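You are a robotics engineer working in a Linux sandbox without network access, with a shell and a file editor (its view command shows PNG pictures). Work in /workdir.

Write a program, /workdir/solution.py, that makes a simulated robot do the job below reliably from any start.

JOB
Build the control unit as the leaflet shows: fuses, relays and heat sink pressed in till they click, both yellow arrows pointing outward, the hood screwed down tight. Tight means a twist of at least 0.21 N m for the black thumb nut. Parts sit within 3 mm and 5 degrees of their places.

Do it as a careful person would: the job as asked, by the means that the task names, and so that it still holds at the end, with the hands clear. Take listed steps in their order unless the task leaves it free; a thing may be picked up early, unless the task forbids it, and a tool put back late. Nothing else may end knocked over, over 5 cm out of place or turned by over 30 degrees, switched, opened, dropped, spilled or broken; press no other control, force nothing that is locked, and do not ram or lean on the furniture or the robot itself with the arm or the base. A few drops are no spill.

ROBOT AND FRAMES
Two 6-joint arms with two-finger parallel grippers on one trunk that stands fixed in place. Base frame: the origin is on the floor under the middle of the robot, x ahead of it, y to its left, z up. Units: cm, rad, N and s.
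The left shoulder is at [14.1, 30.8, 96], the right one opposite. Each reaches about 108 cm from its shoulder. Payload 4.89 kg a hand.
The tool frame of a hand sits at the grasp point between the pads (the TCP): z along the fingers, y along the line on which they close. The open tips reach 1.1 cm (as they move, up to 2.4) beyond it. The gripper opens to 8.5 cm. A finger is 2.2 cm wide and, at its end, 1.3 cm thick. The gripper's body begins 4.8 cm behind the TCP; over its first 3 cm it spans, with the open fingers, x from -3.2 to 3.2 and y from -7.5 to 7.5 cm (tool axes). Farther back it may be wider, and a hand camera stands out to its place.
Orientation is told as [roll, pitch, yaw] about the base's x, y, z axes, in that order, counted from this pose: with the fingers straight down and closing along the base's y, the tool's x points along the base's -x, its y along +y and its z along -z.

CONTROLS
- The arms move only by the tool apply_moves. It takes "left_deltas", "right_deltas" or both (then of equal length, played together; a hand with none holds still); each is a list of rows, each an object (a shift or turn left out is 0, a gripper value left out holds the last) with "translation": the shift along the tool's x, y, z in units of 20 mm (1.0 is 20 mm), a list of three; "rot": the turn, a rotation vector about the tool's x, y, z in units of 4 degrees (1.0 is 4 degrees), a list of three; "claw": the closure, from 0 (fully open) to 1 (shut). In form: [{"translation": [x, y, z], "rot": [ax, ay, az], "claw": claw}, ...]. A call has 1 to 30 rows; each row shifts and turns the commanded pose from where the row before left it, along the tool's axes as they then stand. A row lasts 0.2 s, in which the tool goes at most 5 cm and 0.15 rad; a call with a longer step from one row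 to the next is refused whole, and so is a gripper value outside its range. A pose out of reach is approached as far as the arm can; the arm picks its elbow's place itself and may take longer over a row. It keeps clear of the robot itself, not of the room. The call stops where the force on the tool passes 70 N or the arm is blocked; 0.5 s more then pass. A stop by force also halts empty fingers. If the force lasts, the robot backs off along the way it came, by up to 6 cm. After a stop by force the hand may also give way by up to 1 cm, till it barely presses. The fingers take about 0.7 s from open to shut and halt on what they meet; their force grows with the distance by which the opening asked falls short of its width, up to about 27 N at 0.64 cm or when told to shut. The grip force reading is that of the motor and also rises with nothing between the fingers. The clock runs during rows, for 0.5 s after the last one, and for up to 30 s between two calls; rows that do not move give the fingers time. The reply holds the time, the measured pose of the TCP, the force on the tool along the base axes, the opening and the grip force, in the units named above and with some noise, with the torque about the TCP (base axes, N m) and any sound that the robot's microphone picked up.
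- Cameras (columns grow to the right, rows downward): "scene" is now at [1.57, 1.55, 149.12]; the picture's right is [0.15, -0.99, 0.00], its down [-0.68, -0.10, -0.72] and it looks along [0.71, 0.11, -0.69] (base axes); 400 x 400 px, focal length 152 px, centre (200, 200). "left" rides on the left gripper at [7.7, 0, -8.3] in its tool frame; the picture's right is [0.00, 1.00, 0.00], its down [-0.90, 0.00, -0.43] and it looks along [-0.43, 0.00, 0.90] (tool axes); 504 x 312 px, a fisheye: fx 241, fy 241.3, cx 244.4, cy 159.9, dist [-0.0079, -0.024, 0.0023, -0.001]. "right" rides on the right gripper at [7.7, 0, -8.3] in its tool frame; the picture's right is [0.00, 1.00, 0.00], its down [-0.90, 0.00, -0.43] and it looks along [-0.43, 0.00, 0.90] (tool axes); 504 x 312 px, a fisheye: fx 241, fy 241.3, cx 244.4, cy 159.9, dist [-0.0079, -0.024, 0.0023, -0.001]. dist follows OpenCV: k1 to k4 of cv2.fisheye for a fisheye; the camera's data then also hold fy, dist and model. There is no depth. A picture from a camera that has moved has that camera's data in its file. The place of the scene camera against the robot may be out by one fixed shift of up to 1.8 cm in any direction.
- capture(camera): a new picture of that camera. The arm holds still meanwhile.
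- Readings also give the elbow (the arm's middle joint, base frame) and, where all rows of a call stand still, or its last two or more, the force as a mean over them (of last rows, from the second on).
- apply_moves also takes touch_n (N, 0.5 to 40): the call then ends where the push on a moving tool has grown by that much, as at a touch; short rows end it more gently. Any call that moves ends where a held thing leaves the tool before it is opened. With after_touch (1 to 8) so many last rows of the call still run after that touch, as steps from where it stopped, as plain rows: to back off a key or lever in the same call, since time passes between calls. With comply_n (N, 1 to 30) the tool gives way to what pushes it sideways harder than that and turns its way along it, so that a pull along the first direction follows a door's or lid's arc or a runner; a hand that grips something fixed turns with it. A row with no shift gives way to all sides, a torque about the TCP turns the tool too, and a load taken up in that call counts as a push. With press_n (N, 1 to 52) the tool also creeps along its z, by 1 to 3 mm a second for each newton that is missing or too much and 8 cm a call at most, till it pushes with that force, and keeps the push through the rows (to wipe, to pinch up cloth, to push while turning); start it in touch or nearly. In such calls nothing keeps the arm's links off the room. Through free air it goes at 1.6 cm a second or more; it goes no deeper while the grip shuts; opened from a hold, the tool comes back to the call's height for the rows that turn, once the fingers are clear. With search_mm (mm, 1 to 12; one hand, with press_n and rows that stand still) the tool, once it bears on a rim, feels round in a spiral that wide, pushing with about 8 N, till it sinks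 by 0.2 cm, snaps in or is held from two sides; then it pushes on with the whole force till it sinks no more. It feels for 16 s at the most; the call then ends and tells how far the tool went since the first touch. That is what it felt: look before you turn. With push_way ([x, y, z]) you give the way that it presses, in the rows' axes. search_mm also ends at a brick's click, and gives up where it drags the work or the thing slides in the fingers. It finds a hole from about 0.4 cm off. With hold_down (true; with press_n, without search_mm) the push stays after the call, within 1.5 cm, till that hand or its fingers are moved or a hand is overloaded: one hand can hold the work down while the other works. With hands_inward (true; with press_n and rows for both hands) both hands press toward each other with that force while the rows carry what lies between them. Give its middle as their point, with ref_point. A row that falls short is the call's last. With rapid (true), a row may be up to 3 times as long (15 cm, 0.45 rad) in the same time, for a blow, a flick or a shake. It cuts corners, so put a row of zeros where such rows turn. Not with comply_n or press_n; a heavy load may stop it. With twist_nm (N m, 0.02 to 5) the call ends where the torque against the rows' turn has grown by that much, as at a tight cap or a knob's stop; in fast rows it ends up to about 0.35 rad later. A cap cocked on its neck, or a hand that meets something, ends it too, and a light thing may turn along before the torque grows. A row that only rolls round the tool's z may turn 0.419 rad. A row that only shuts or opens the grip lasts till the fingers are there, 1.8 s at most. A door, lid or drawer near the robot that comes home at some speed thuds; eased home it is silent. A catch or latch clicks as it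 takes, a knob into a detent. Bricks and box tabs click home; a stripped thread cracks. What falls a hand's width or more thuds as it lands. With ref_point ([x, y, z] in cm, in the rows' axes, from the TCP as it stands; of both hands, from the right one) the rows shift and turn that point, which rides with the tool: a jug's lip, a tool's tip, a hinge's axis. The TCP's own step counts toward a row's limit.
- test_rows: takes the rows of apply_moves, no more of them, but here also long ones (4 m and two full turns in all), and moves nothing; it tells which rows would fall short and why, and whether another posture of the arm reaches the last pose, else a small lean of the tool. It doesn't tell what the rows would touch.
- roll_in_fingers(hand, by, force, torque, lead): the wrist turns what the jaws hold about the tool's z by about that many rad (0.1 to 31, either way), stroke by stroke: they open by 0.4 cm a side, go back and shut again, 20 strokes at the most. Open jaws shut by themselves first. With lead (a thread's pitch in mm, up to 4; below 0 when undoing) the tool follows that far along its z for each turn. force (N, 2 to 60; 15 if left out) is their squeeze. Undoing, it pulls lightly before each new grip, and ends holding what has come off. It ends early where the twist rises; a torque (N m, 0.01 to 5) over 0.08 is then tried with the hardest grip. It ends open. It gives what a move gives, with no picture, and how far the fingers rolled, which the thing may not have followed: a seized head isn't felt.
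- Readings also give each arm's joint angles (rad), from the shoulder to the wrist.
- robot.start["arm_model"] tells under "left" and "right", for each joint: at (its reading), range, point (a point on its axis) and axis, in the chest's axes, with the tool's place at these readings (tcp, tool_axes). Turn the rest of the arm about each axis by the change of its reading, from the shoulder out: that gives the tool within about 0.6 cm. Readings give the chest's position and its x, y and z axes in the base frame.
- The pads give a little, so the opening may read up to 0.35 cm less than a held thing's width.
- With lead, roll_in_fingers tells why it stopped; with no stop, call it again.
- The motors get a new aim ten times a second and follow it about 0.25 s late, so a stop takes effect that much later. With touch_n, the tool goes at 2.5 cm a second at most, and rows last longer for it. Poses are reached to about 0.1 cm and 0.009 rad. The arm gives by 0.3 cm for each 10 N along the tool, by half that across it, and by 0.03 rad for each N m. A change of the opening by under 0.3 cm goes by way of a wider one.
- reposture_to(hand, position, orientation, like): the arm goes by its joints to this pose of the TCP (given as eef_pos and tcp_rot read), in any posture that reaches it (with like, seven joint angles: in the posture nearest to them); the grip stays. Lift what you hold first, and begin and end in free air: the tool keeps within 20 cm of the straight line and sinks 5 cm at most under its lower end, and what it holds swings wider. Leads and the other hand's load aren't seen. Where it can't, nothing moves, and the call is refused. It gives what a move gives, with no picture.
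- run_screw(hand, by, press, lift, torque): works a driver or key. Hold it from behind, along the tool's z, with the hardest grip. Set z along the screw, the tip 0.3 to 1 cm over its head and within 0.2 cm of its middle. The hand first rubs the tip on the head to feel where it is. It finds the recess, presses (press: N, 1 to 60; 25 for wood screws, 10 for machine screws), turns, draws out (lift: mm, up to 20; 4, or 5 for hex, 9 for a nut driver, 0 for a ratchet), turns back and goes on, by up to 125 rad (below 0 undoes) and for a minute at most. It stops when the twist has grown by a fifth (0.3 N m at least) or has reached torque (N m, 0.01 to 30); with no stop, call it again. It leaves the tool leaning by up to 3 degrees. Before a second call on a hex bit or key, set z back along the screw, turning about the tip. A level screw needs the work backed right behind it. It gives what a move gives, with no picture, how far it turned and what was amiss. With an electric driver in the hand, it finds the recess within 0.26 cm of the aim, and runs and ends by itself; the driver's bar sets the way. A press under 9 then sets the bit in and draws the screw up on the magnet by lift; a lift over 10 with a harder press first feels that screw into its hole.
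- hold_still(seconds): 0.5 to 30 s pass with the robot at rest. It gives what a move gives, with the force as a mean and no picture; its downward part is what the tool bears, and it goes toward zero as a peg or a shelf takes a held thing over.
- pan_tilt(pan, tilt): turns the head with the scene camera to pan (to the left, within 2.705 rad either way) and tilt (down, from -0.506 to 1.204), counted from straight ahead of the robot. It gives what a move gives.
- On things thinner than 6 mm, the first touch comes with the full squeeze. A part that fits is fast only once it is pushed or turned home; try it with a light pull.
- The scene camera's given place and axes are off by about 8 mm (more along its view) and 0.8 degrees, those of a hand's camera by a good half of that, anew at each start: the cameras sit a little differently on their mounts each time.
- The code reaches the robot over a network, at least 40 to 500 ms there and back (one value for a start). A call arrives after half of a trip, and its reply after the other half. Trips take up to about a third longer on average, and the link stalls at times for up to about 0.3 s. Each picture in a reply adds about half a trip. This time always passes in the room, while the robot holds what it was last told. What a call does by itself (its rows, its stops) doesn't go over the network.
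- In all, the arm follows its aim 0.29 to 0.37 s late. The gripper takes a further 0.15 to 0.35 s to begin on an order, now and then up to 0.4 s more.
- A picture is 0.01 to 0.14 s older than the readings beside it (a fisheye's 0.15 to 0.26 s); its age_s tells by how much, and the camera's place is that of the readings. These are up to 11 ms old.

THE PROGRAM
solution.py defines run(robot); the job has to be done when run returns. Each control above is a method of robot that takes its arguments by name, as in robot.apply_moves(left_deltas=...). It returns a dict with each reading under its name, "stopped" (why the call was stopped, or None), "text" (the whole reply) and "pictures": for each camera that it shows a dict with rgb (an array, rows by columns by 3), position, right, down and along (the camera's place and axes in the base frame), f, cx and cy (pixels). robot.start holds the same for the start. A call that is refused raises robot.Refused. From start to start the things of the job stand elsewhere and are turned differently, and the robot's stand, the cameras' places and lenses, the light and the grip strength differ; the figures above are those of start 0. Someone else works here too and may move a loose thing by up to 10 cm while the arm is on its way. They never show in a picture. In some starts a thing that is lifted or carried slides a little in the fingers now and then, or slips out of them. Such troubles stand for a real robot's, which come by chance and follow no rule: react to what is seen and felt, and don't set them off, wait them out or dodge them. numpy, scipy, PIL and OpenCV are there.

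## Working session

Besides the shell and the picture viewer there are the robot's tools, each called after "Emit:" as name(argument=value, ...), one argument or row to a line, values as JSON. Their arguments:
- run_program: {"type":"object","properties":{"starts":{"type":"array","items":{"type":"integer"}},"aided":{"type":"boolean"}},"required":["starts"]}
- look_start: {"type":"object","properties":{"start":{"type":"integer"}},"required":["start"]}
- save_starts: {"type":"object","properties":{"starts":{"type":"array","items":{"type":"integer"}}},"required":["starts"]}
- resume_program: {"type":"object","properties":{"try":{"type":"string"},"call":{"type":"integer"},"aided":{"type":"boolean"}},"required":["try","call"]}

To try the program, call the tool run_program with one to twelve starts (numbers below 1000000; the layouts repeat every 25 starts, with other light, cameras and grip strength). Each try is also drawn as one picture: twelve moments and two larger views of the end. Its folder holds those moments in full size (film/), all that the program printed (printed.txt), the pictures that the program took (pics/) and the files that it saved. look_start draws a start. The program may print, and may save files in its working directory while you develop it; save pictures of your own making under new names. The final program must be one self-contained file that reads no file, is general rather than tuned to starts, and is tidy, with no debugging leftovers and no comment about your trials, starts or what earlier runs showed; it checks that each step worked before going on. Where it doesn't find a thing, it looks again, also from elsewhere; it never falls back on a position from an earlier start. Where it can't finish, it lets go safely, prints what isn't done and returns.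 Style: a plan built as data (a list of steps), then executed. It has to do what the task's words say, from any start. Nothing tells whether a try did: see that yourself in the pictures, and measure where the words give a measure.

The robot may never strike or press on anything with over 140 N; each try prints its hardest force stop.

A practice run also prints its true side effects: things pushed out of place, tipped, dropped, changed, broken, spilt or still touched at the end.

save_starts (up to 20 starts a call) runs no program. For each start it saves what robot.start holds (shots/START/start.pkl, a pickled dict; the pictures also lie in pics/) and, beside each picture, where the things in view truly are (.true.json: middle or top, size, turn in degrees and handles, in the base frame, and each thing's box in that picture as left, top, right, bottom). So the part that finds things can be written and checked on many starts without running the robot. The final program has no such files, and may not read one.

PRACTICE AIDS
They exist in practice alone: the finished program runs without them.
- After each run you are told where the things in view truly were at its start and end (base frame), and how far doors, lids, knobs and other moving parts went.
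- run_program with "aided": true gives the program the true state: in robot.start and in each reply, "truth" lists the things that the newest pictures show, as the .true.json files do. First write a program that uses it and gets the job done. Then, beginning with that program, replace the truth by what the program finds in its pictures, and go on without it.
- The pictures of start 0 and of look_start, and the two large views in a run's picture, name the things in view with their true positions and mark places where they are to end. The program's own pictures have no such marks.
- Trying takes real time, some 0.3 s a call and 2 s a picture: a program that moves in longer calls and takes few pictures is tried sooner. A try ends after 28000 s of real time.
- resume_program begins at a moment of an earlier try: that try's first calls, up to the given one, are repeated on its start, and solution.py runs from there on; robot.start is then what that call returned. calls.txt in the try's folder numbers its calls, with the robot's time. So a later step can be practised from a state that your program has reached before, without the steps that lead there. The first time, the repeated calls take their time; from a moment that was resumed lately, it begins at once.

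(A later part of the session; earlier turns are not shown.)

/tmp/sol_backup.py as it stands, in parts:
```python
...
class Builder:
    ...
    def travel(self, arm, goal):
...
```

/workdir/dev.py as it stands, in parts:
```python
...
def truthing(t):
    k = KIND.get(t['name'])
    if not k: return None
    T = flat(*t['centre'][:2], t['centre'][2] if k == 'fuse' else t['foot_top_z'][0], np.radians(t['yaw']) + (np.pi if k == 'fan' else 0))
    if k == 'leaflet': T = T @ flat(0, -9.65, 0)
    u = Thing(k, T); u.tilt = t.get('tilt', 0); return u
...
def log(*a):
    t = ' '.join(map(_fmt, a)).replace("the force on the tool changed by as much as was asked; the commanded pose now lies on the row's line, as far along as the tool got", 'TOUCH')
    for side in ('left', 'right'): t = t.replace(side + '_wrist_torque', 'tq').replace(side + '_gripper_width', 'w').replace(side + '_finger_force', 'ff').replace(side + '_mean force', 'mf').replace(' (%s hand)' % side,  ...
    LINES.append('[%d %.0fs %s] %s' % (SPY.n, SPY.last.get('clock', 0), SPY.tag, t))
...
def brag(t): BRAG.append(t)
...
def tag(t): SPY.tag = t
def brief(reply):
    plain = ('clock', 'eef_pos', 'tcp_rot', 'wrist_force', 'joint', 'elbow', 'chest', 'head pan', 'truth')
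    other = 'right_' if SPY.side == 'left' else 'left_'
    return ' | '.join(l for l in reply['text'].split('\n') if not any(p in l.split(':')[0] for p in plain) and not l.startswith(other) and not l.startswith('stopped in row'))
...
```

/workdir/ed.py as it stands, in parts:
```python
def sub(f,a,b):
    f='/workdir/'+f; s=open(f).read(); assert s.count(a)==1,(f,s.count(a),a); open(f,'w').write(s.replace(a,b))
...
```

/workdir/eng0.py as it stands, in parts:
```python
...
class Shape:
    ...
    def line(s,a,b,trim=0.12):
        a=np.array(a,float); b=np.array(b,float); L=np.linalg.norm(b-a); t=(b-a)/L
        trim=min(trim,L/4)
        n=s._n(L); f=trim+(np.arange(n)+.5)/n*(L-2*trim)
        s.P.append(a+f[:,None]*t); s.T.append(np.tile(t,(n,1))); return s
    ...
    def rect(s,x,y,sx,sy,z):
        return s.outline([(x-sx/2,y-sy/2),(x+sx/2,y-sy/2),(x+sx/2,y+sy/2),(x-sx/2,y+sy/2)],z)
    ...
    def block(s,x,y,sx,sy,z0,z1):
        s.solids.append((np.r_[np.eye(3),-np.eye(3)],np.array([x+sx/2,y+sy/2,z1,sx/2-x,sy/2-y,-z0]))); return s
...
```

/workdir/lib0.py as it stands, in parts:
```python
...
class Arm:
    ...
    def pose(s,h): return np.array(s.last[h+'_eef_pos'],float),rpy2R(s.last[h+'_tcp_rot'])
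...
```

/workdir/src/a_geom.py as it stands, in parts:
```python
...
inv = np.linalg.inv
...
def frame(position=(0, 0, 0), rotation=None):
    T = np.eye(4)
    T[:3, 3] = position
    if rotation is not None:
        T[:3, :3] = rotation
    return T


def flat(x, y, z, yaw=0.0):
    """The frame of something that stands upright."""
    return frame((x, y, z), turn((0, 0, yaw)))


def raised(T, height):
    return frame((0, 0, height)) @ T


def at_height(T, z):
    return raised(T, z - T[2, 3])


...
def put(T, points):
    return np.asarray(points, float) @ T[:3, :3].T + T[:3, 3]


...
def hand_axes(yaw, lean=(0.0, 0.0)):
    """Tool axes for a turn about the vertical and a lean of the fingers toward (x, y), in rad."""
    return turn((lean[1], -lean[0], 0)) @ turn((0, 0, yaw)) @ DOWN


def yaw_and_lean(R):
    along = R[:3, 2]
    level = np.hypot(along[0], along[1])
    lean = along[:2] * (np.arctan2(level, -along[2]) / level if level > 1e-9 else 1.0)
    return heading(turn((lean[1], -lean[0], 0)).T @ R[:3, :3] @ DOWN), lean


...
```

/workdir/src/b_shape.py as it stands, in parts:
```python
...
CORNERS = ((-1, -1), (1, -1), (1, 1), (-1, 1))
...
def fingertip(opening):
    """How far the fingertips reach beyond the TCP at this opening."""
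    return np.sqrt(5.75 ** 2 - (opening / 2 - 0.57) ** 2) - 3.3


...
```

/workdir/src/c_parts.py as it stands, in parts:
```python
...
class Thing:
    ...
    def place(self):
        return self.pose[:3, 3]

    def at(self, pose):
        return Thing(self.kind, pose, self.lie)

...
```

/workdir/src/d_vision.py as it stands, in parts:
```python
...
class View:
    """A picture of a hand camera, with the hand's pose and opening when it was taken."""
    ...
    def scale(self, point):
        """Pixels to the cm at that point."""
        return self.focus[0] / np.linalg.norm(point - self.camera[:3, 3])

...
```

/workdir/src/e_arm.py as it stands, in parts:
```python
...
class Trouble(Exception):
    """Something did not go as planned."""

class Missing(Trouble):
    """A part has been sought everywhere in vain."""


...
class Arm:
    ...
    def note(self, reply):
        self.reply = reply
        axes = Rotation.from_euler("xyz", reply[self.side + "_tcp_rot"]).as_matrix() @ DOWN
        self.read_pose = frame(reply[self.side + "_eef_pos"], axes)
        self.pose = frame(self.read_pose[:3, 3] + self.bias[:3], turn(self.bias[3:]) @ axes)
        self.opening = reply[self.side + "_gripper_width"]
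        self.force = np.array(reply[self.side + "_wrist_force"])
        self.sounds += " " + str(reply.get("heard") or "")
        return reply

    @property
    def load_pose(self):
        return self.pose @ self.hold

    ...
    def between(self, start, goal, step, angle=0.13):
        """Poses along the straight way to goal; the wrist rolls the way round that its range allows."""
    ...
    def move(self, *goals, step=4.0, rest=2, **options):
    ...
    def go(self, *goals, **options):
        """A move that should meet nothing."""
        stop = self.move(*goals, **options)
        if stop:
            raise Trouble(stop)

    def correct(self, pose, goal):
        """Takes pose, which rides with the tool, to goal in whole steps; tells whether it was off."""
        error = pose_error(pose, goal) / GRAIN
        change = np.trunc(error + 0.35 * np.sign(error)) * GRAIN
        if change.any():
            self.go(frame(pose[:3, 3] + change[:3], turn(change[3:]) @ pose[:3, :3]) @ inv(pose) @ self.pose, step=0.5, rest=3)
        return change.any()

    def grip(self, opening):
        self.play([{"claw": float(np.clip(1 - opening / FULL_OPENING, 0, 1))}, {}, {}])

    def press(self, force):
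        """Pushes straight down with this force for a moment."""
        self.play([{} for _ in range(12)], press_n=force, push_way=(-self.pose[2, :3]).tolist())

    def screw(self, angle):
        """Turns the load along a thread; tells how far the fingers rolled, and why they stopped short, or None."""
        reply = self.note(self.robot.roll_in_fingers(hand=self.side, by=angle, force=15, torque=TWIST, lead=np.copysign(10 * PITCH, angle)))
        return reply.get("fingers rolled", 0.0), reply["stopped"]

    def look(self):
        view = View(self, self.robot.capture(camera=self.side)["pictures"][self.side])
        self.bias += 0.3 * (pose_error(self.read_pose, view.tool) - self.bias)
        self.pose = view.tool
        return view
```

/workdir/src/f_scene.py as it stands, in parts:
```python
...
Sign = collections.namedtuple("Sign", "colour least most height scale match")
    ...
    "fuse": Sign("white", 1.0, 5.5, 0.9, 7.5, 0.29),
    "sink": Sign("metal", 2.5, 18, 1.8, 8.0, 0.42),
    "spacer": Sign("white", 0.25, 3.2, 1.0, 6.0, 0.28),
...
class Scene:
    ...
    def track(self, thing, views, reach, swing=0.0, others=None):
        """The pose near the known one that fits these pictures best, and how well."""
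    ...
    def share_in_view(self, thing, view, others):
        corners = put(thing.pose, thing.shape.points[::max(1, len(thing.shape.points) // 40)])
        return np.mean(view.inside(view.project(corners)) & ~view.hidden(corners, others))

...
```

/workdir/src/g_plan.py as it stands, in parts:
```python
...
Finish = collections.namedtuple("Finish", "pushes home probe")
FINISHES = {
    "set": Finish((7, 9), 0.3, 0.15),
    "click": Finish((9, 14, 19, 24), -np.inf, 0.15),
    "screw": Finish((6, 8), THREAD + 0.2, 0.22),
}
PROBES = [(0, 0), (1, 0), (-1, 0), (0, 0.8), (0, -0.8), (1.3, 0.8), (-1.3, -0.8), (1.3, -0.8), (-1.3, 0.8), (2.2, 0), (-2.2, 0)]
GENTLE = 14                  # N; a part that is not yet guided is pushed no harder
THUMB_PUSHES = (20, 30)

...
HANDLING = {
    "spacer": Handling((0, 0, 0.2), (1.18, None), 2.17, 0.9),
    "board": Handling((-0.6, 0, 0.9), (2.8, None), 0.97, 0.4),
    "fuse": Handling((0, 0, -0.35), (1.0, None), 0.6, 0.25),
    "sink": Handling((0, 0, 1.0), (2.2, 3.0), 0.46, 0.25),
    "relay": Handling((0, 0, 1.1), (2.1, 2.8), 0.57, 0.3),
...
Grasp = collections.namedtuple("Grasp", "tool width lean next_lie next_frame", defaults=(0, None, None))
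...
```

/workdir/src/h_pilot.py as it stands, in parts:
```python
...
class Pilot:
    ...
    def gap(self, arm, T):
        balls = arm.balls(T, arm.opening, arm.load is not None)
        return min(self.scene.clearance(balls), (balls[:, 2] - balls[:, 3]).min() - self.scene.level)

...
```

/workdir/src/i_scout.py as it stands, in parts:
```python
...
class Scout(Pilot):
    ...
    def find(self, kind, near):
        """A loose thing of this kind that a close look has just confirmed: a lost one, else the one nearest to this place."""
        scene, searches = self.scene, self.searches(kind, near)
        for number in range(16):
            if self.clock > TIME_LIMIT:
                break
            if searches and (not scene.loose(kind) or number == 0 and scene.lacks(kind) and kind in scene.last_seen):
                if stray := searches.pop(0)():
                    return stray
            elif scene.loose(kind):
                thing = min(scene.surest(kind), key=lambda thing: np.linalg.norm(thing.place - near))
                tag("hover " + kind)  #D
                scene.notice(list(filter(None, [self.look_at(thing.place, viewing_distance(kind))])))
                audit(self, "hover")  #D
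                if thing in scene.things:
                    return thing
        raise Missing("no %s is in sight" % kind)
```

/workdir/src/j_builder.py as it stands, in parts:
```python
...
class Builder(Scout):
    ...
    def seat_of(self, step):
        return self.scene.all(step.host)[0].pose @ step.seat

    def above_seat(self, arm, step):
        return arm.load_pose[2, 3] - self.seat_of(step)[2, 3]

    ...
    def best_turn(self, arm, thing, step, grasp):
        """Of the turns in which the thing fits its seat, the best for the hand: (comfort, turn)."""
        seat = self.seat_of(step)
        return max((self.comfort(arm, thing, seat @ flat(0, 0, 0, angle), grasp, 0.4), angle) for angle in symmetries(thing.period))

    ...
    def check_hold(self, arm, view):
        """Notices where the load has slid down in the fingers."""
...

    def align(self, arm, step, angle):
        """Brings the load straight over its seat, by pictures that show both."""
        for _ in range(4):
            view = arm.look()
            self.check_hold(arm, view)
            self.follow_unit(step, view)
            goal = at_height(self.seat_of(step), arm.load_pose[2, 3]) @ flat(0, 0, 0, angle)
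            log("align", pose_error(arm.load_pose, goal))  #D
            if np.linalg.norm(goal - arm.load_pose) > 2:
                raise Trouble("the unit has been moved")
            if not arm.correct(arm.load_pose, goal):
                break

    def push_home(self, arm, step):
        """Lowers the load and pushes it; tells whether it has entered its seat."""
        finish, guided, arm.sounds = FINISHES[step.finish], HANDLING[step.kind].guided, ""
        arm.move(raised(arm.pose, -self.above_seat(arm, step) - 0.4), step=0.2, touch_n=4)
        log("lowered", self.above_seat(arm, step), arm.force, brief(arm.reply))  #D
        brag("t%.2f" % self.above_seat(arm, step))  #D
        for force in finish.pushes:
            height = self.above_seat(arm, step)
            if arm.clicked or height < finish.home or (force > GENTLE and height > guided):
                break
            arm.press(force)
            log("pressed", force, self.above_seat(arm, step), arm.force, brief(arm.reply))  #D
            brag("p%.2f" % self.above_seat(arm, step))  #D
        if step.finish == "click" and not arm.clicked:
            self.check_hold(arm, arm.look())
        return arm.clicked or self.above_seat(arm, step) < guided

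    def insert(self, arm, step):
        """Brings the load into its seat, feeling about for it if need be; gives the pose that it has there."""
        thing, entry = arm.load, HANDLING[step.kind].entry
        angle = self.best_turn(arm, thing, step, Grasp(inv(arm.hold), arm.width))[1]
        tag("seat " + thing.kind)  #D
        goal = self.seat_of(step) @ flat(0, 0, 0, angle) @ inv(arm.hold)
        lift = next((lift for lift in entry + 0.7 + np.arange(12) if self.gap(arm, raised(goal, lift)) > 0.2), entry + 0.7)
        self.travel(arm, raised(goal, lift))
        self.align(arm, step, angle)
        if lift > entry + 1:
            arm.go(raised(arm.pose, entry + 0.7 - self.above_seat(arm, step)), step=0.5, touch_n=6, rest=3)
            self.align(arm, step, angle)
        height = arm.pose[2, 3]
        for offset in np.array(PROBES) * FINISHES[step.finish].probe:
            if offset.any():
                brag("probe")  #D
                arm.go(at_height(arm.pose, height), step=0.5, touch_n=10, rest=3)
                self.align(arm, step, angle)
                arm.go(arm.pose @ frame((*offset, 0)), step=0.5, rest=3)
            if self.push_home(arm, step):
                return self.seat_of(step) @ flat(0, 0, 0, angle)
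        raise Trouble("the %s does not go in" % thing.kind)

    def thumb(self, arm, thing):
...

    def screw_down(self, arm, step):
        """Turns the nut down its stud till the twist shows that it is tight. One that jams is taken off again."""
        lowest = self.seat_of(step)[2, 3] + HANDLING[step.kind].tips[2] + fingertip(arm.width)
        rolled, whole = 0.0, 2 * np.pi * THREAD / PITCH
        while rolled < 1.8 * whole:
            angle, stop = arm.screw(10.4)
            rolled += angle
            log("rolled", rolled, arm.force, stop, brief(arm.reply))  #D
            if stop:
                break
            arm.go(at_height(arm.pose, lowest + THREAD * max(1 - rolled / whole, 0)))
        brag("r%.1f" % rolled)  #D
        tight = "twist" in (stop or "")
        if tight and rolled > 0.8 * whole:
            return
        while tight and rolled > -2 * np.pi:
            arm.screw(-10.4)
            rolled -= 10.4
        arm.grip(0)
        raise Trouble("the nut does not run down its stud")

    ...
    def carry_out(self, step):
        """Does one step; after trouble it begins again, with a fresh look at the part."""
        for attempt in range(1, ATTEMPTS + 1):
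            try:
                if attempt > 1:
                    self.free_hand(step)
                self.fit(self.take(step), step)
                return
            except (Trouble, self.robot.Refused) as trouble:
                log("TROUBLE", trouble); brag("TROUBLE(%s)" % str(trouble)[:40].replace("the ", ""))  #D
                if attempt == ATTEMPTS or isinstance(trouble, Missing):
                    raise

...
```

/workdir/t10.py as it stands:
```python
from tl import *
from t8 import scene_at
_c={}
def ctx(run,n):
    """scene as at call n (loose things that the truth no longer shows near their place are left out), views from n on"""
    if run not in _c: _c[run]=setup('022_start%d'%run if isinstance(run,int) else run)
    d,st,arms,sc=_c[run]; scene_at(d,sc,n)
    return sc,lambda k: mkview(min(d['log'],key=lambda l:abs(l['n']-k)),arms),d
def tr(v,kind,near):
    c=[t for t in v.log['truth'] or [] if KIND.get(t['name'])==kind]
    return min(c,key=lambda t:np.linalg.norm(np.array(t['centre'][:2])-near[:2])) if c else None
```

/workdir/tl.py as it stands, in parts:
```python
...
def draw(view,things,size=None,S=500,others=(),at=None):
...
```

```bash
cd /workdir; sed -n 270,298p src/j_builder.py; cat tl.py t8.py ed.py; ls runs | tail -30
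```

```text
        while tight and rolled > -2 * np.pi:
            arm.screw(-10.4)
            rolled -= 10.4
        arm.grip(0)
        raise Trouble("the nut does not run down its stud")

    def fit(self, arm, step):
        """Fits the load. A click or the twist shows that it is home; where there is neither, a picture has to."""
        thing, pose = arm.load, self.insert(arm, step)
        if step.finish == "screw":
            self.screw_down(arm, step)
        thing.fitted = True
        self.release(arm, pose, 0.4)
        if step.finish == "click" and not arm.clicked:
            self.thumb(arm, thing)
            if not arm.clicked:
                print("No click was heard from a %s." % thing.kind)
        if step.finish != "screw" and not arm.clicked:
            self.inspect(arm, step, thing)

    def inspect(self, arm, step, thing):
        """Checks that the part sits in its seat, the right way round, now that the hand has left it."""
        self.travel(arm, arm.drawn_in(raised(arm.pose, 5)))
        arm.grip(FULL_OPENING)
        tag("done " + thing.kind)  #D
        for swing in (None, 1.2, -1.2):
            view = arm.look() if swing is None else self.look_at(thing.place, viewing_distance(thing.kind), swing, [arm])
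            if view is None:
                continue
import os,glob,pickle,json,sys,time
for f in sorted(glob.glob('/workdir/src/*.py')): exec(compile(open(f).read(),f,'exec'))
from dl import load,m
np.set_printoptions(precision=3,suppress=True,linewidth=200)
class FakeArm:
    def __init__(s,lens=None): s.lens=np.eye(4) if lens is None else nudge(np.array(lens)); s.opening=8.5; s.calibrated=lens is not None
def mkview(l,arms):
    a=arms[l['hand']]; a.opening=l['last'][l['hand']+'_gripper_width']; v=View(a,l['pic']); v.log=l; return v
NAMES={'board':'control board','spacer':'white spacer','fan':'cooling fan','inlet':'mains inlet','hood':'clear hood','fuse':'cartridge fuse','relay':'plug-in relay','sink':'heat sink','nut':'black thumb nut','rest':'fuse rest','chassis':'steel chassis','leaflet':'leaflet'}
KIND={v:k for k,v in NAMES.items()}
def truthing(t):
    k=KIND.get(t['name'])
    if not k: return None
    T=flat(*t['centre'][:2],t['centre'][2] if k=='fuse' else t['foot_top_z'][0],np.radians(t['yaw']))
    if k=='leaflet': T=T@flat(0,-9.65,0)
    return Thing(k,T)
def draw(view,things,size=None,S=500,others=(),at=None):
    uvs=[visible_edges(t.shape,t.pose,view,[o for o in others if o is not t])[1] for t in things]; uv=np.vstack(uvs+[np.zeros((0,2))])
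    if at is not None: c=np.array(at); h=size
    elif len(uv): c=(uv.min(0)+uv.max(0))/2; h=size or (np.ptp(uv,axis=0).max()/2+8)
    else: c=view.centre; h=160
    f=S/(2*h); M=np.array([[f,0,S/2-f*c[0]],[0,f,S/2-f*c[1]]])
    im=cv2.warpAffine(view.data['rgb'],M,(S,S),flags=cv2.INTER_CUBIC)
    for k,uv in enumerate(uvs):
        for a in uv@M[:,:2].T+M[:,2]: cv2.circle(im,tuple(map(int,np.round(a))),1,[(255,0,0),(0,255,255),(255,0,255)][k%3],-1)
    return im

def report(scene,truth):
    T=[t for t in map(truthing,truth) if t]; used=set(); out=[]
    for t in scene.things:
        c=[(np.linalg.norm(t.place[:2]-u.place[:2]),i) for i,u in enumerate(T) if u.kind==t.kind]
        d,i=min(c) if c else (99,0)
        if d<2.5:
            used.add(i); out.append('%s %.1f/%.0f e%.1f'%(t.kind,d,np.degrees(wrap(heading(t.pose)-heading(T[i].pose)+(np.pi if t.kind=='fan' else 0),t.period or 1e-9)),t.evidence))
        else: out.append('**FALSE %s %s e%.2f'%(t.kind,t.place.round(1),t.evidence))
    out+=['**MISSED %s %s'%(u.kind,u.place.round(1)) for i,u in enumerate(T) if i not in used]
    return '; '.join(out)
def alltruth(L):
    seen={}
    for l in L:
        for t in l['truth'] or []: seen[(t['name'],round(t['centre'][0]),round(t['centre'][1]))]=t
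    return list(seen.values())
ALLSPOTS=False
def log(*a): pass
def tag(*a): pass
def brag(*a): pass
def keep(**a): pass
def induce(*a): pass
def fell(*a): return ""
class FakeRobot:
    def __init__(s,n): s.start=pickle.load(open(f'/workdir/shots/{n}/start.pkl','rb'))
def layout(n):
    seen={}
    for f in glob.glob(f'/workdir/shots/{n}/**/*.true.json',recursive=True):
        d=json.load(open(f)); d=d if isinstance(d,list) else d.get('things',d.get('truth'))
        for t in d: seen[(t['name'],tuple(t['centre']))]=t
    out=[u for u in map(truthing,seen.values()) if u]
    for u in out:
        if u.kind=='fan': u.pose=u.pose@flat(0,0,0,np.pi)
    return out
def fake_builder(n):
    b=Builder(FakeRobot(n)); b.scene=sc=Scene(*find_bench(b.robot.start['pictures']['scene']))
    sc.things=layout(n)
    if not sc.all('chassis'): sc.things.append(Thing('chassis',flat(74.7,26,74,-np.pi/2) if n not in (14,21) else flat(73.3,-38.4,74,-np.pi/4)))
    ch=sc.all('chassis')[0]; ch.fitted=True
    if not sc.all('leaflet'): sc.things.append(Thing('leaflet',ch.pose@flat(8,31.5,0)))
    b.arms.sort(key=lambda a:a.stretch(frame(ch.place,DOWN)))
    return b
def truthing(t):
    k=KIND.get(t['name'])
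    if not k: return None
    T=flat(*t['centre'][:2],t['centre'][2] if k=='fuse' else t['foot_top_z'][0],np.radians(t['yaw'])+(np.pi if k=='fan' else 0))
    if k=='leaflet': T=T@flat(0,-9.65,0)
    u=Thing(k,T); u.tilt=t.get('tilt',0); return u
def setup(run):
    """scene with true loose things at the start, arms with calibrated lenses, log"""
    d=load(run); st=d['states'][min(d['states'])]; last=d['states'][max(d['states'])]
    arms={s:FakeArm() for s in ('left','right')}
    for s,L in zip(('left','right'),last['lens']): arms[s].lens=L; arms[s].calibrated=not np.allclose(L,np.eye(4))
    sc=Scene(st['bench'],st['size']); sc.level=st['level']
    return d,st,arms,sc
import sys
from tl import *
def scene_at(d,sc,n):
    st=max((s for s in d['states'].values() if s['call']<=n),key=lambda s:s['call'])
    sc.things=[]
    for k,p,f in st['things']:
        t=Thing(k,p); t.fitted=f; sc.things.append(t)
    return sc
if __name__=='__main__':
  for run,n0,fell in (('019_start126',83,(67.1,19.1)),('019_start133',135,(76.8,30.8)),('019_start135',105,(75.5,-39.9)),('019_start107',139,(77.8,16.2))):
    d,st,arms,sc=setup(run); scene_at(d,sc,n0)
    for l in [l for l in d['log'] if l['n']>=n0][:3]:
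        v=mkview(l,arms); t0=time.time(); c=sc.strays('spacer',v)
        print(run,l['n'],'%.1fs'%(time.time()-t0),'scale %.1f'%v.scale(np.r_[fell,74.6]),[('%.2f %.2f'%(t.evidence,t.closure),'%.1f'%np.linalg.norm(t.place[:2]-fell),'T' if t.lie.tip else 'U','%.0f'%v.scale(t.place)) for t in c[:6]],len(c))
def sub(f,a,b):
    f='/workdir/'+f; s=open(f).read(); assert s.count(a)==1,(f,s.count(a),a); open(f,'w').write(s.replace(a,b))
def between(f,a,b,new):
    f='/workdir/'+f; s=open(f).read(); i=s.index(a); j=s.index(b,i) if b else len(s); open(f,'w').write(s[:i]+new+s[j:])
019_start101
019_start107
019_start114
019_start123
019_start125
019_start126
019_start127
019_start128
019_start130
019_start133
019_start135
019_start136
020_start100
020_start102
020_start103
020_start114
021_start140
021_start141
022_start101
022_start103
022_start104
022_start105
022_start106
022_start107
022_start108
022_start109
022_start133
022_start135
022_start136
022_start141
```

```bash
cd /workdir; grep -n "step 5\|step 6\|step 7" runs/022_start135/dev.txt; awk '/step 5 /,/step 7 /' runs/022_start135/dev.txt | cut -c1-260 | grep -v SOUND | head -70
```

```text
95:======== step 5 fuse cpu 86
120:======== step 6 fuse cpu 89
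135:======== step 7 sink cpu 92
======== step 5 fuse cpu 86
[224 494s hover fuse] grasp right 1.000 0.350 1.200 0.918
[227 501s close fuse] close look 0.418 [-0.004  0.015  0.     0.     0.     0.006] truth-est [ 0.05 -0.13 -0.08] yaw -0.4 tilt 9
[230 506s close fuse] gripped 1.020 [ 0.8 -0.2  0. ] [ 0.121  0.019  0.045 -0.004  0.001  0.004]
[232 508s held fuse] hold 1.020 0.245 -0.100 0.000 truth-est [-0.14 -0.01 -0.  ] yaw -0.2 tilt 14
[234 515s seat fuse] hold 1.020 0.176 -0.100 0.000 truth-est [-0.13 -0.07 -0.01] yaw -0.2 tilt 15
[234 515s seat fuse] host 0.300 0.657 [-0.017  0.039  0.     0.     0.     0.002] truth-est [ 0.01 -0.06 -0.05] yaw -0.1 tilt 0
[234 515s seat fuse] align [ 0.133  0.029  0.     0.002 -0.002 -0.001]
[236 517s seat fuse] hold 1.020 0.193 -0.100 0.000 truth-est [-0.1  -0.07  0.02] yaw -0.2 tilt 15
[236 517s seat fuse] host 0.300 0.642 [ 0.007 -0.003  0.     0.     0.    -0.001] truth-est [-0.   -0.06 -0.05] yaw -0.1 tilt 0
[236 517s seat fuse] align [ 0.01  -0.054  0.     0.002 -0.002 -0.001]
[237 520s seat fuse] lowered 0.396 [0.1 0.7 0.2] tq: [-0.01, -0.04, -0.07] | w: 1.02 | ff: 27.3
[238 524s seat fuse] pressed 9 0.315 [0.9 0.4 8.3] mf: [0.22, 0.21, 7.93] | tq: [0.03, -0.03, -0.06] | w: 1.02 | ff: 26.3
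[239 527s seat fuse] pressed 14 0.125 [ 0.   0.5 13.4] mf: [-0.42, 0.17, 12.56] | tq: [0.03, 0.01, 0.05] | w: 1.02 | ff: 26.9
[240 530s seat fuse] pressed 19 -0.054 [-2.3  1.  19.7] mf: [-1.72, 0.49, 17.8] | tq: [0.07, 0.14, 0.01] | w: 1.02 | ff: 27.2
[241 533s seat fuse] pressed 24 -0.133 [-3.1  0.  23.3] mf: [-3.26, 0.77, 23.06] | tq: [0.1, 0.15, -0.02] | w: 1.02 | ff: 26.8
[242 533s seat fuse] hold 1.020 0.167 0.050 0.000 truth-est [ 0.03 -0.02 -0.2 ] yaw -0.2 tilt 15
[248 546s seat fuse] thumb 0 20 0.151 [-2.6  0.8 20.8] mf: [-2.91, 0.37, 17.7] | tq: [-0.11, -0.12, 0.0] | w: 0.01 | ff: 17.3
[249 549s seat fuse] thumb 0 30 0.121 [-6.8  1.2 30.4] mf: [-6.55, 1.09, 29.2] | tq: [-0.2, -0.09, -0.03] | w: 0.01 | ff: 16.8
[253 556s seat fuse] thumb 0.800 20 0.241 [-3.8  2.5 19.6] mf: [-3.99, 1.26, 17.99] | tq: [-0.11, -0.04, -0.02] | w: 0.01 | ff: 17.5
[254 560s seat fuse] thumb 0.800 30 0.211 [-7.4  4.1 31.8] mf: [-7.32, 3.32, 29.2] | tq: [-0.16, -0.05, -0.04] | w: 0.01 | ff: 17.4
[258 567s seat fuse] thumb -0.800 20 0.041 [-2.9 -0.5 20.5] mf: [-2.78, -0.38, 18.22] | tq: [-0.2, -0.09, -0.02] | w: 0.01 | ff: 17.0
[259 570s seat fuse] thumb -0.800 30 0.021 [-5.4  0.1 29.6] mf: [-6.1, 0.07, 29.04] | tq: [-0.25, -0.06, -0.05] | w: 0.01 | ff: 16.7
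[263 577s done fuse] host 0.300 0.670 [ 0.052  0.046  0.     0.     0.    -0.001] truth-est [ 0.05 -0.01 -0.05] yaw -0.0 tilt 0
[263 577s done fuse] done 0.224 [ 0.01  -0.025 -0.1   -0.02  -0.018  0.017] truth-est [ 0.15 -0.21  0.14] yaw -0.0 tilt 19                          
======== step 6 fuse cpu 89
[265 581s hover fuse] grasp right 1.000 0.350 1.200 0.951
[268 588s close fuse] close look 0.429 [0.021 0.023 0.    0.    0.    0.005] truth-est [ 0.09 -0.05 -0.08] yaw -0.7 tilt 9
[271 594s close fuse] gripped 1.010 [ 0.  -0.8 -0.3] [-0.004  0.036 -0.003 -0.002 -0.     0.002]
[273 595s held fuse] hold 1.010 0.242 -0.100 0.000 truth-est [-0.14 -0.01  0.03] yaw -0.6 tilt 12
[275 603s seat fuse] hold 1.010 0.175 -0.050 0.000 truth-est [-0.07 -0.03  0.07] yaw -0.1 tilt 12
[275 603s seat fuse] host 0.300 0.642 [0.003 0.024 0.    0.    0.    0.002] truth-est [ 0.04 -0.03 -0.05] yaw -0.2 tilt 0
[275 603s seat fuse] align [ 0.105  0.112  0.     0.004 -0.002  0.002]
[277 605s seat fuse] hold 1.010 0.234 -0.100 0.000 truth-est [-0.09  0.04  0.04] yaw -0.0 tilt 12
[277 605s seat fuse] host 0.300 0.641 [ 0.007 -0.008  0.     0.     0.    -0.001] truth-est [ 0.04 -0.02 -0.05] yaw -0.1 tilt 0
[277 605s seat fuse] align [-0.026  0.033  0.     0.004 -0.001  0.001]
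[278 608s seat fuse] lowered 0.343 [-0.9  0.3  0.9] tq: [-0.02, 0.0, -0.02] | w: 1.01 | ff: 26.3
[279 611s seat fuse] pressed 9 0.253 [-1.3  0.1  7.9] mf: [-1.98, -0.08, 8.07] | tq: [-0.02, 0.02, 0.0] | w: 1.01 | ff: 27.8
[280 615s seat fuse] pressed 14 -0.117 [-5.3 -1.  15.3] mf: [-4.35, -1.8, 12.21] | tq: [-0.04, 0.12, -0.01] | w: 1.01 | ff: 27.1 | heard: snap
======== step 7 sink cpu 92
```

```bash
cd /workdir; cat ins.py; timeout 100 python ins.py 022 fuse | cut -c1-220; cat old/src_021/c_parts.py | sed -n '/def sink_shape/,/return shape/p'
```

```text
import sys,glob,re
for kind in sys.argv[2:]:
  print('==',kind)
  for r in sorted(glob.glob('/workdir/runs/'+sys.argv[1]+'*')):
    try: L=open(r+'/dev.txt').read().split('\n')
    except: continue
    out=[]
    for l in L:
        if ('close '+kind) in l and 'close look' in l: out.append('| q'+l.split('close look ')[1][:4]+' '+(re.search(r'truth-est (\[.*?\])',l) or [0,''])[1])
        if ('seat '+kind) not in l: continue
        if '] hold' in l: hold=(re.search(r'truth-est (\[.*?\] yaw \S+)',l) or [0,''])[1]
        if '] host' in l: host=(re.search(r'truth-est (\[.*?\] yaw \S+)',l) or [0,''])[1]
        if '] lowered' in l: out.append('hold%s host%s t%s'%(hold,host,l.split('lowered ')[1][:5]))
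        if '] pressed' in l: out.append('p'+':'.join(l.split('pressed ')[1].split()[:2]))
        if '] thumb' in l: out.append('TH'+':'.join(l.split('thumb ')[1].split()[:3]))
        if 'SOUND' in l: out.append(re.search(r": '(.*?)'",l)[1])
    print(r[-3:],re.sub(r' +',' ',' '.join(out)))
== fuse
101 | q0.46 [ 0.13 -0.02 0.02] hold[-0.06 0.02 -0.03] yaw -0.2 host[0.01 0.02 0.05] yaw -0.1 t0.407 p9:0.257 snap p14:-0.113 | q0.39 [0.01 0.04 0.02] hold[-0.06 0.06 -0.06] yaw -0.2 host[ 0.1 -0.06 0.05] yaw -0.4 t0.379 
103 
104 
105 
106 
107 | q0.47 [-0.01 0.01 0.07] hold[ 0.04 -0.02 -0.01] yaw 0.1 host[-0.07 0. 0.1 ] yaw 0.1 t0.384 p9:0.225 snap p14:-0.087 | q0.47 [0.04 0.03 0.07] hold[ 0.02 -0.02 -0.09] yaw -0.1 host[-0.05 0.04 0.1 ] yaw 0.0 t0.427 p9:
108 
109 | q0.43 [ 0.09 0.04 -0.05] | q0.40 [ 0.01 -0.02 -0.05] hold[-0.01 0. 0.06] yaw 0.2 host[ 0.04 0.02 -0.02] yaw -0.0 t0.379 p9:0.271 snap p14:-0.068
133 | q0.44 [ 0.03 -0.09 0.02] hold[-0.04 -0.1 -0.06] yaw 0.0 host[-0.09 -0.08 0.05] yaw 0.1 t0.446 p9:0.227 snap p14:-0.063 | q0.44 [-0.03 -0.03 0.02] hold[-0.07 -0. -0.04] yaw 0.0 host[-0.13 -0.06 0.05] yaw -0.2 t0.375
135 | q0.41 [ 0.05 -0.13 -0.08] hold[-0.1 -0.07 0.02] yaw -0.2 host[-0. -0.06 -0.05] yaw -0.1 t0.396 p9:0.315 p14:0.125 p19:-0.054 p24:-0.133 TH0:20:0.151 TH0:30:0.121 TH0.800:20:0.241 TH0.800:30:0.211 TH-0.800:20:0.041 
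136 | q0.44 [-0.08 0.02 -0.09] hold[ 0.01 -0.11 0.14] yaw -0.2 host[-0.06 -0.01 -0.06] yaw -0.3 t0.429 p9:0.339 snap p14:-0.060 | q0.47 [ 0.01 0.05 -0.09] hold[-0. -0.04 0.09] yaw -0.2 host[-0.06 0.02 -0.06] yaw -0.2 t0.
141 | q0.44 [ 0.11 -0.01 -0.02] hold[-0.06 0.05 0.04] yaw 0.0 host[ 0.02 -0.02 0.01] yaw 0.2 t0.355 p9:0.244 snap p14:-0.056 | q0.43 [ 0.05 -0. -0.02] hold[-0.07 0.07 0.02] yaw 0.5 host[ 0.07 -0.01 0.01] yaw 0.2 t0.388 p
def sink_shape():
    shape = Shape(0.2).block(0, 0, 3.0, 2.2, 0, 2.45)
    for x in np.linspace(-1.41, 1.41, 8):
        shape.rect(x, 0, 0.18, 2.2, 2.45)
    for i, j in CORNERS:
        shape.line((i * 1.5, j * 1.1, 0), (i * 1.5, j * 1.1, 2.45))
    return shape
```

```bash
cd /workdir; cat > t11.py <<'E'
from t10 import *
def old_sink():
    shape = Shape(0.2).block(0, 0, 3.0, 2.2, 0, 2.45)
    for x in np.linspace(-1.41, 1.41, 8):
        shape.rect(x, 0, 0.18, 2.2, 2.45)
    for i, j in CORNERS:
        shape.line((i * 1.5, j * 1.1, 0), (i * 1.5, j * 1.1, 2.45))
    return shape
O=old_sink(); ims=[]
for run in (101,107,133,135,136,141):
    sc,V,d=ctx(run,10**6)
    for l in d['log']:
        if l['tag'] in('hover sink','close sink','search','examine sink'):
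            c=[t for t in l['truth'] or [] if t['name']=='heat sink']
            if not c or c[0].get('tilt',0)>10: continue
            v=V(l['n']); t=truthing(c[0])
            if v.scale(t.place)<8 or sc.share_in_view(t,v,[])<0.9 or t.place[2]>74.5: continue
            t.pose=at_height(t.pose,sc.level)
            p,q=sc.track(t,[v],0.4,0.1,[]); t2=t.at(t.pose); t2.shape=O; p2,q2=sc.track(t2,[v],0.4,0.1,[])
            print(run,l['n'],l['tag'],'%.1f'%v.scale(t.place),'new %.2f old %.2f'%(q,q2),(p-t.pose)[:2,3].round(2),(p2-t.pose)[:2,3].round(2))
            if l['tag']=='hover sink' and len(ims)<8: ims.append(draw(v,[t.at(p)],S=300))
    _c.clear() if False else None
cv2.imwrite('/tmp/a.png',np.vstack([np.hstack((ims+[ims[0]]*8)[i*4:i*4+4]) for i in range(2)])[...,::-1])
E
timeout 500 python t11.py; grep -n "sink" runs/022_start107/dev.txt | head -12 | cut -c1-250
```

```text
101 61 search 9.2 new 0.53 old 0.52 [-0.1  -0.03] [-0.11 -0.04]
101 200 hover sink 12.3 new 0.57 old 0.57 [-0.09 -0.02] [-0.09 -0.02]
101 203 close sink 14.8 new 0.62 old 0.62 [-0.09 -0.01] [-0.1  -0.01]
107 81 search 9.5 new 0.53 old 0.53 [-0.   -0.03] [ 0.01 -0.02]
107 263 examine sink 12.8 new 0.59 old 0.58 [-0.01 -0.06] [-0.02 -0.07]
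107 265 examine sink 12.8 new 0.56 old 0.59 [ 0.02 -0.09] [ 0.02 -0.09]
107 267 examine sink 12.8 new 0.62 old 0.62 [ 0.04 -0.05] [ 0.04 -0.05]
107 270 close sink 15.5 new 0.64 old 0.64 [ 0.05 -0.06] [ 0.05 -0.06]
133 81 search 9.9 new 0.52 old 0.53 [-0.03  0.07] [-0.03  0.07]
133 248 examine sink 12.4 new 0.56 old 0.57 [-0.    0.07] [0.   0.08]
133 250 examine sink 12.3 new 0.55 old 0.59 [ 0.12 -0.15] [ 0.06 -0.2 ]
133 252 examine sink 12.2 new 0.58 old 0.57 [0.05 0.08] [-0.03  0.28]
133 255 close sink 14.9 new 0.62 old 0.62 [0.05 0.06] [0.05 0.05]
135 68 search 8.5 new 0.34 old 0.33 [-0.12 -0.09] [-0.14 -0.11]
135 70 search 10.4 new 0.60 old 0.61 [-0.07 -0.03] [-0.07 -0.03]
135 285 hover sink 12.8 new 0.55 old 0.59 [-0.09 -0.01] [-0.09 -0.01]
135 288 close sink 15.7 new 0.63 old 0.63 [-0.04 -0.06] [-0.04 -0.06]
136 44 search 8.4 new 0.35 old 0.34 [ 0.07 -0.04] [ 0.06 -0.03]
136 52 search 10.4 new 0.61 old 0.63 [ 0.08 -0.06] [ 0.07 -0.05]
136 204 hover sink 12.9 new 0.56 old 0.58 [ 0.08 -0.05] [ 0.07 -0.04]
136 207 close sink 15.8 new 0.64 old 0.64 [ 0.09 -0.11] [ 0.09 -0.11]
141 48 search 8.5 new 0.39 old 0.37 [-0.03  0.05] [-0.03  0.06]
141 50 search 8.8 new 0.40 old 0.41 [-0.26  0.13] [-0.26  0.13]
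141 52 search 9.9 new 0.51 old 0.55 [-0.03  0.04] [-0.03  0.04]
141 206 hover sink 12.7 new 0.57 old 0.61 [-0.05  0.01] [-0.04  0.01]
141 209 close sink 15.3 new 0.60 old 0.62 [0.02 0.01] [0.02 0.01]
3:[42 115s calibrate] calibrated board 0.0/0; spacer 0.1/0; spacer 0.1/0; spacer 0.1/0; fan 0.1/-1; inlet 0.1/0; hood 1.0/1; fuse 0.1/0; fuse 0.0/0; relay 0.3/-3; relay 0.1/0; **MISSED sink [91.3 52.4 74. ]; nut 0.1/-0; nut 0.1/-0; chassis 0.0/0; res
4:[81 208s search] survey board 0.0/0; spacer 0.1/0; spacer 0.0/0; spacer 0.1/0; fan 0.2/-1; inlet 0.0/-1; hood 0.1/0; fuse 0.1/1; fuse 0.1/0; relay 0.0/-0; relay 0.1/-0; sink 0.0/0; nut 0.1/-0; nut 0.0/-0; chassis 0.0/0; rest 0.1/1; spacer 0.0/0; **
107:[237 501s hover fuse] hover **MISSED sink [91.3 52.4 74. ] 
123:======== step 7 sink cpu 82
124:[261 556s around sink] strays 7 ['0.34 [91.3 52.3 74. ]', '0.34 [91.3 52.3 74. ]', '0.34 [91.3 52.3 74. ]', '0.20 [91.4 52.4 74. ]']
125:[267 576s examine sink] identify ['[0 0] 0.37', '[0.  1.6] 0.15', '[1.6 1.6] 0.20', '[0.  3.1] 0.23'] ['0.36', '0.16', '0.17', '0.15', '0.21', '0.09', '0.15', '0.14', '0.16', '0.12', '0.11', '0.13'] [91.318 52.338 73.974] Lie(spin=0, tip=0) 0.000
126:[267 576s examine sink] grasp left 2.200 0.000 1.200 1.473
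127:[270 588s close sink] close look 0.644 [0.03  0.002 0.    0.    0.    0.002] truth-est [-0.05  0.06  0.03] yaw 0.4 tilt 0
128:[272 592s close sink] gripped 2.230 [ 0.1 -0.6 -0.9] [ 0.006 -0.037  0.147  0.002  0.001  0.001]
129:[274 594s held sink] hold 2.230 0.640 0.000 0.000 truth-est [-0.01 -0.01 -0.05] yaw -0.6 tilt 0
130:[276 602s seat sink] hold 2.230 0.695 0.150 0.000 truth-est [ 0.03 -0.06  0.14] yaw 0.1 tilt 1
131:[276 602s seat sink] host 0.300 0.653 [-0.001 -0.004  0.     0.     0.    -0.001] truth-est [-0.05  0.05  0.1 ] yaw 0.1 tilt 0
```

```bash
cd /workdir; cat > p1.py <<'E'
from ed import *
sub('src/f_scene.py','"sink": Sign("metal", 2.5, 18, 1.8, 8.0, 0.42)','"sink": Sign("metal", 2.5, 18, 1.8, 8.8, 0.42)')
sub('src/e_arm.py','''class Missing(Trouble):
    """A part has been sought everywhere in vain."""''','''class Hopeless(Trouble):
    """A trouble that another attempt would not mend."""''')
sub('src/i_scout.py','raise Missing(','raise Hopeless(')
sub('src/j_builder.py','isinstance(trouble, Missing)','isinstance(trouble, Hopeless)')
sub('src/e_arm.py','''        self.sounds += " " + str(reply.get("heard") or "")
        return reply
''','''        return self.listen(reply)

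    def listen(self, reply):
        self.sounds += " " + str(reply.get("heard") or "")
        return reply
''')
sub('src/e_arm.py','View(self, self.robot.capture(camera=self.side)["pictures"][self.side])','View(self, self.listen(self.robot.capture(camera=self.side))["pictures"][self.side])')
sub('src/e_arm.py','''    def screw(self, angle):''','''    def ease_off(self, height):
        """Rises to this height after a push; at first the arm only springs back."""
        for _ in range(3):
            if self.pose[2, 3] < height - 0.12 and not self.clicked:
                self.go(at_height(self.pose, height), step=0.5, rest=3)

    def screw(self, angle):''')
sub('src/g_plan.py','"click": Finish((9, 14, 19, 24), -np.inf, 0.15)','"click": Finish((9, 14, 19), -np.inf, 0.15)')
sub('src/g_plan.py','''THUMB_PUSHES = (20, 30)''','''ENDWAYS = (0.25, -0.25, 0.45, -0.45)        # shifts along a fuse whose cap may have come down on an end stop
THUMB_PUSHES = (20, 30)''')
between('src/j_builder.py','    def push_home(self','    def screw_down','''    def push_home(self, arm, step):
        """Lowers the load and pushes it; tells whether it has entered its seat."""
        finish, guided = FINISHES[step.finish], HANDLING[step.kind].guided
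        arm.move(raised(arm.pose, -self.above_seat(arm, step) - 0.4), step=0.2, touch_n=4)
        log("lowered", self.above_seat(arm, step), arm.force, brief(arm.reply))  #D
        brag("t%.2f" % self.above_seat(arm, step))  #D
        for force in finish.pushes:
            height = self.above_seat(arm, step)
            if arm.clicked or height < finish.home or (force > GENTLE and height > guided):
                break
            arm.press(force)
            log("pressed", force, self.above_seat(arm, step), arm.force, brief(arm.reply))  #D
            brag("p%.2f" % self.above_seat(arm, step))  #D
        if step.finish == "click" and not arm.clicked:
            self.check_hold(arm, arm.look())
        return arm.clicked or self.above_seat(arm, step) < guided

    def shift_endways(self, arm, step, start):
        """Pushes a fuse in again, each time shifted along its axis from the pose start, till it clicks."""
        for along in ENDWAYS:
            arm.ease_off(arm.pose[2, 3] - self.above_seat(arm, step) + 0.45)
            if arm.clicked:
                break
            brag("endways")  #D
            arm.correct(arm.load_pose, at_height(start @ frame((along, 0, 0)), arm.load_pose[2, 3]))
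            self.push_home(arm, step)

    def insert(self, arm, step):
        """Brings the load into its seat, feeling about for it if need be; gives the pose that it has there."""
        thing, entry = arm.load, HANDLING[step.kind].entry
        spin = flat(0, 0, 0, self.best_turn(arm, thing, step, Grasp(inv(arm.hold), arm.width))[1])
        tag("seat " + thing.kind)  #D
        goal = self.seat_of(step) @ spin @ inv(arm.hold)
        lift = next((lift for lift in entry + 0.7 + np.arange(12) if self.gap(arm, raised(goal, lift)) > 0.2), entry + 0.7)
        self.travel(arm, raised(goal, lift))
        self.align(arm, step, spin)
        if lift > entry + 1:
            arm.go(raised(arm.pose, entry + 0.7 - self.above_seat(arm, step)), step=0.5, touch_n=6, rest=3)
            self.align(arm, step, spin)
        height, arm.sounds = arm.pose[2, 3], ""
        for offset in np.array(PROBES) * FINISHES[step.finish].probe:
            arm.ease_off(height)
            if offset.any() and not arm.clicked:
                brag("probe")  #D
                self.align(arm, step, spin)
                arm.go(arm.pose @ frame((*offset, 0)), step=0.5, rest=3)
            if arm.clicked or self.push_home(arm, step):
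                if step.kind == "fuse":
                    self.shift_endways(arm, step, self.seat_of(step) @ spin)
                return self.seat_of(step) @ spin
        raise Trouble("the %s does not go in" % thing.kind)

    def thumb(self, arm, thing):
        """Presses on a part in its socket with the shut fingers, till it clicks."""
        above = frame(put(thing.pose, (0, 0, thing.shape.extent[2] + fingertip(0) + 1.3)), hand_axes(yaw_and_lean(arm.pose)[0]))
        arm.go(above, step=1.0)
        arm.grip(0)
        arm.move(raised(above, -1.7), step=0.2, touch_n=4)
        for force in THUMB_PUSHES:
            if not arm.clicked:
                arm.press(force)
                log("thumb", force, arm.pose[2, 3] - above[2, 3] + 1.3, arm.force, brief(arm.reply)); brag("TH%.2f" % (arm.pose[2, 3] - above[2, 3] + 1.3))  #D
        arm.go(raised(above, 1.5), step=1.0)
        if not arm.clicked:
            raise Hopeless("the %s does not click" % thing.kind)

''')
sub('src/j_builder.py','def align(self, arm, step, angle):','def align(self, arm, step, spin):')
sub('src/j_builder.py','goal = at_height(self.seat_of(step), arm.load_pose[2, 3]) @ flat(0, 0, 0, angle)','goal = at_height(self.seat_of(step), arm.load_pose[2, 3]) @ spin')
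sub('src/j_builder.py','''            self.thumb(arm, thing)
            if not arm.clicked:
                print("No click was heard from a %s." % thing.kind)
        if step.finish != "screw" and not arm.clicked:
''','''            self.thumb(arm, thing)
        if step.finish == "set":
''')
E
python p1.py; grep -h "heard\|SOUND" runs/0{19,22}*/dev.txt | grep SOUND | sed 's/^\[[0-9]* [0-9]*s //' | sort | uniq -c | sort -rn | head -30; grep -h "pressed 24\|pressed 19" runs/0{17,18,19,20,22}*/dev.txt | cut -c1-150 | grep -c snap; grep -h "pressed 24" runs/0{17,18,19,20,22}*/dev.txt | cut -c1-190
```

```text
     26 seat fuse] SOUND {'heard': 'snap'}
     24 seat relay] SOUND {'heard': 'snap'}
     13 seat sink] SOUND {'heard': 'snap'}
      1 seat spacer] SOUND {'heard': 'thud'}
7
[278 625s seat relay] pressed 24 0.466 [-0.7  2.  21.7] mf: [-1.81, 0.8, 22.87] | tq: [-0.22, -0.18, -0.01] | w: 2.08 | ff: 38.9
[246 563s seat sink] pressed 24 0.488 [-0.6 -0.1 24.1] mf: [-1.93, -0.08, 23.28] | tq: [-0.06, 0.0, 0.02] | w: 2.19 | ff: 24.9
[199 445s seat fuse] pressed 24 -0.198 [-4.   1.  23.8] mf: [-3.33, 0.7, 23.03] | tq: [0.1, 0.12, 0.0] | w: 1.01 | ff: 23.8
[294 634s seat sink] pressed 24 -0.249 [ 0.1  0.3 21.3] mf: [-1.83, -0.3, 21.74] | tq: [-0.02, 0.1, 0.06] | w: 2.23 | ff: 21.8
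[241 533s seat fuse] pressed 24 -0.133 [-3.1  0.  23.3] mf: [-3.26, 0.77, 23.06] | tq: [0.1, 0.15, -0.02] | w: 1.02 | ff: 26.8
```

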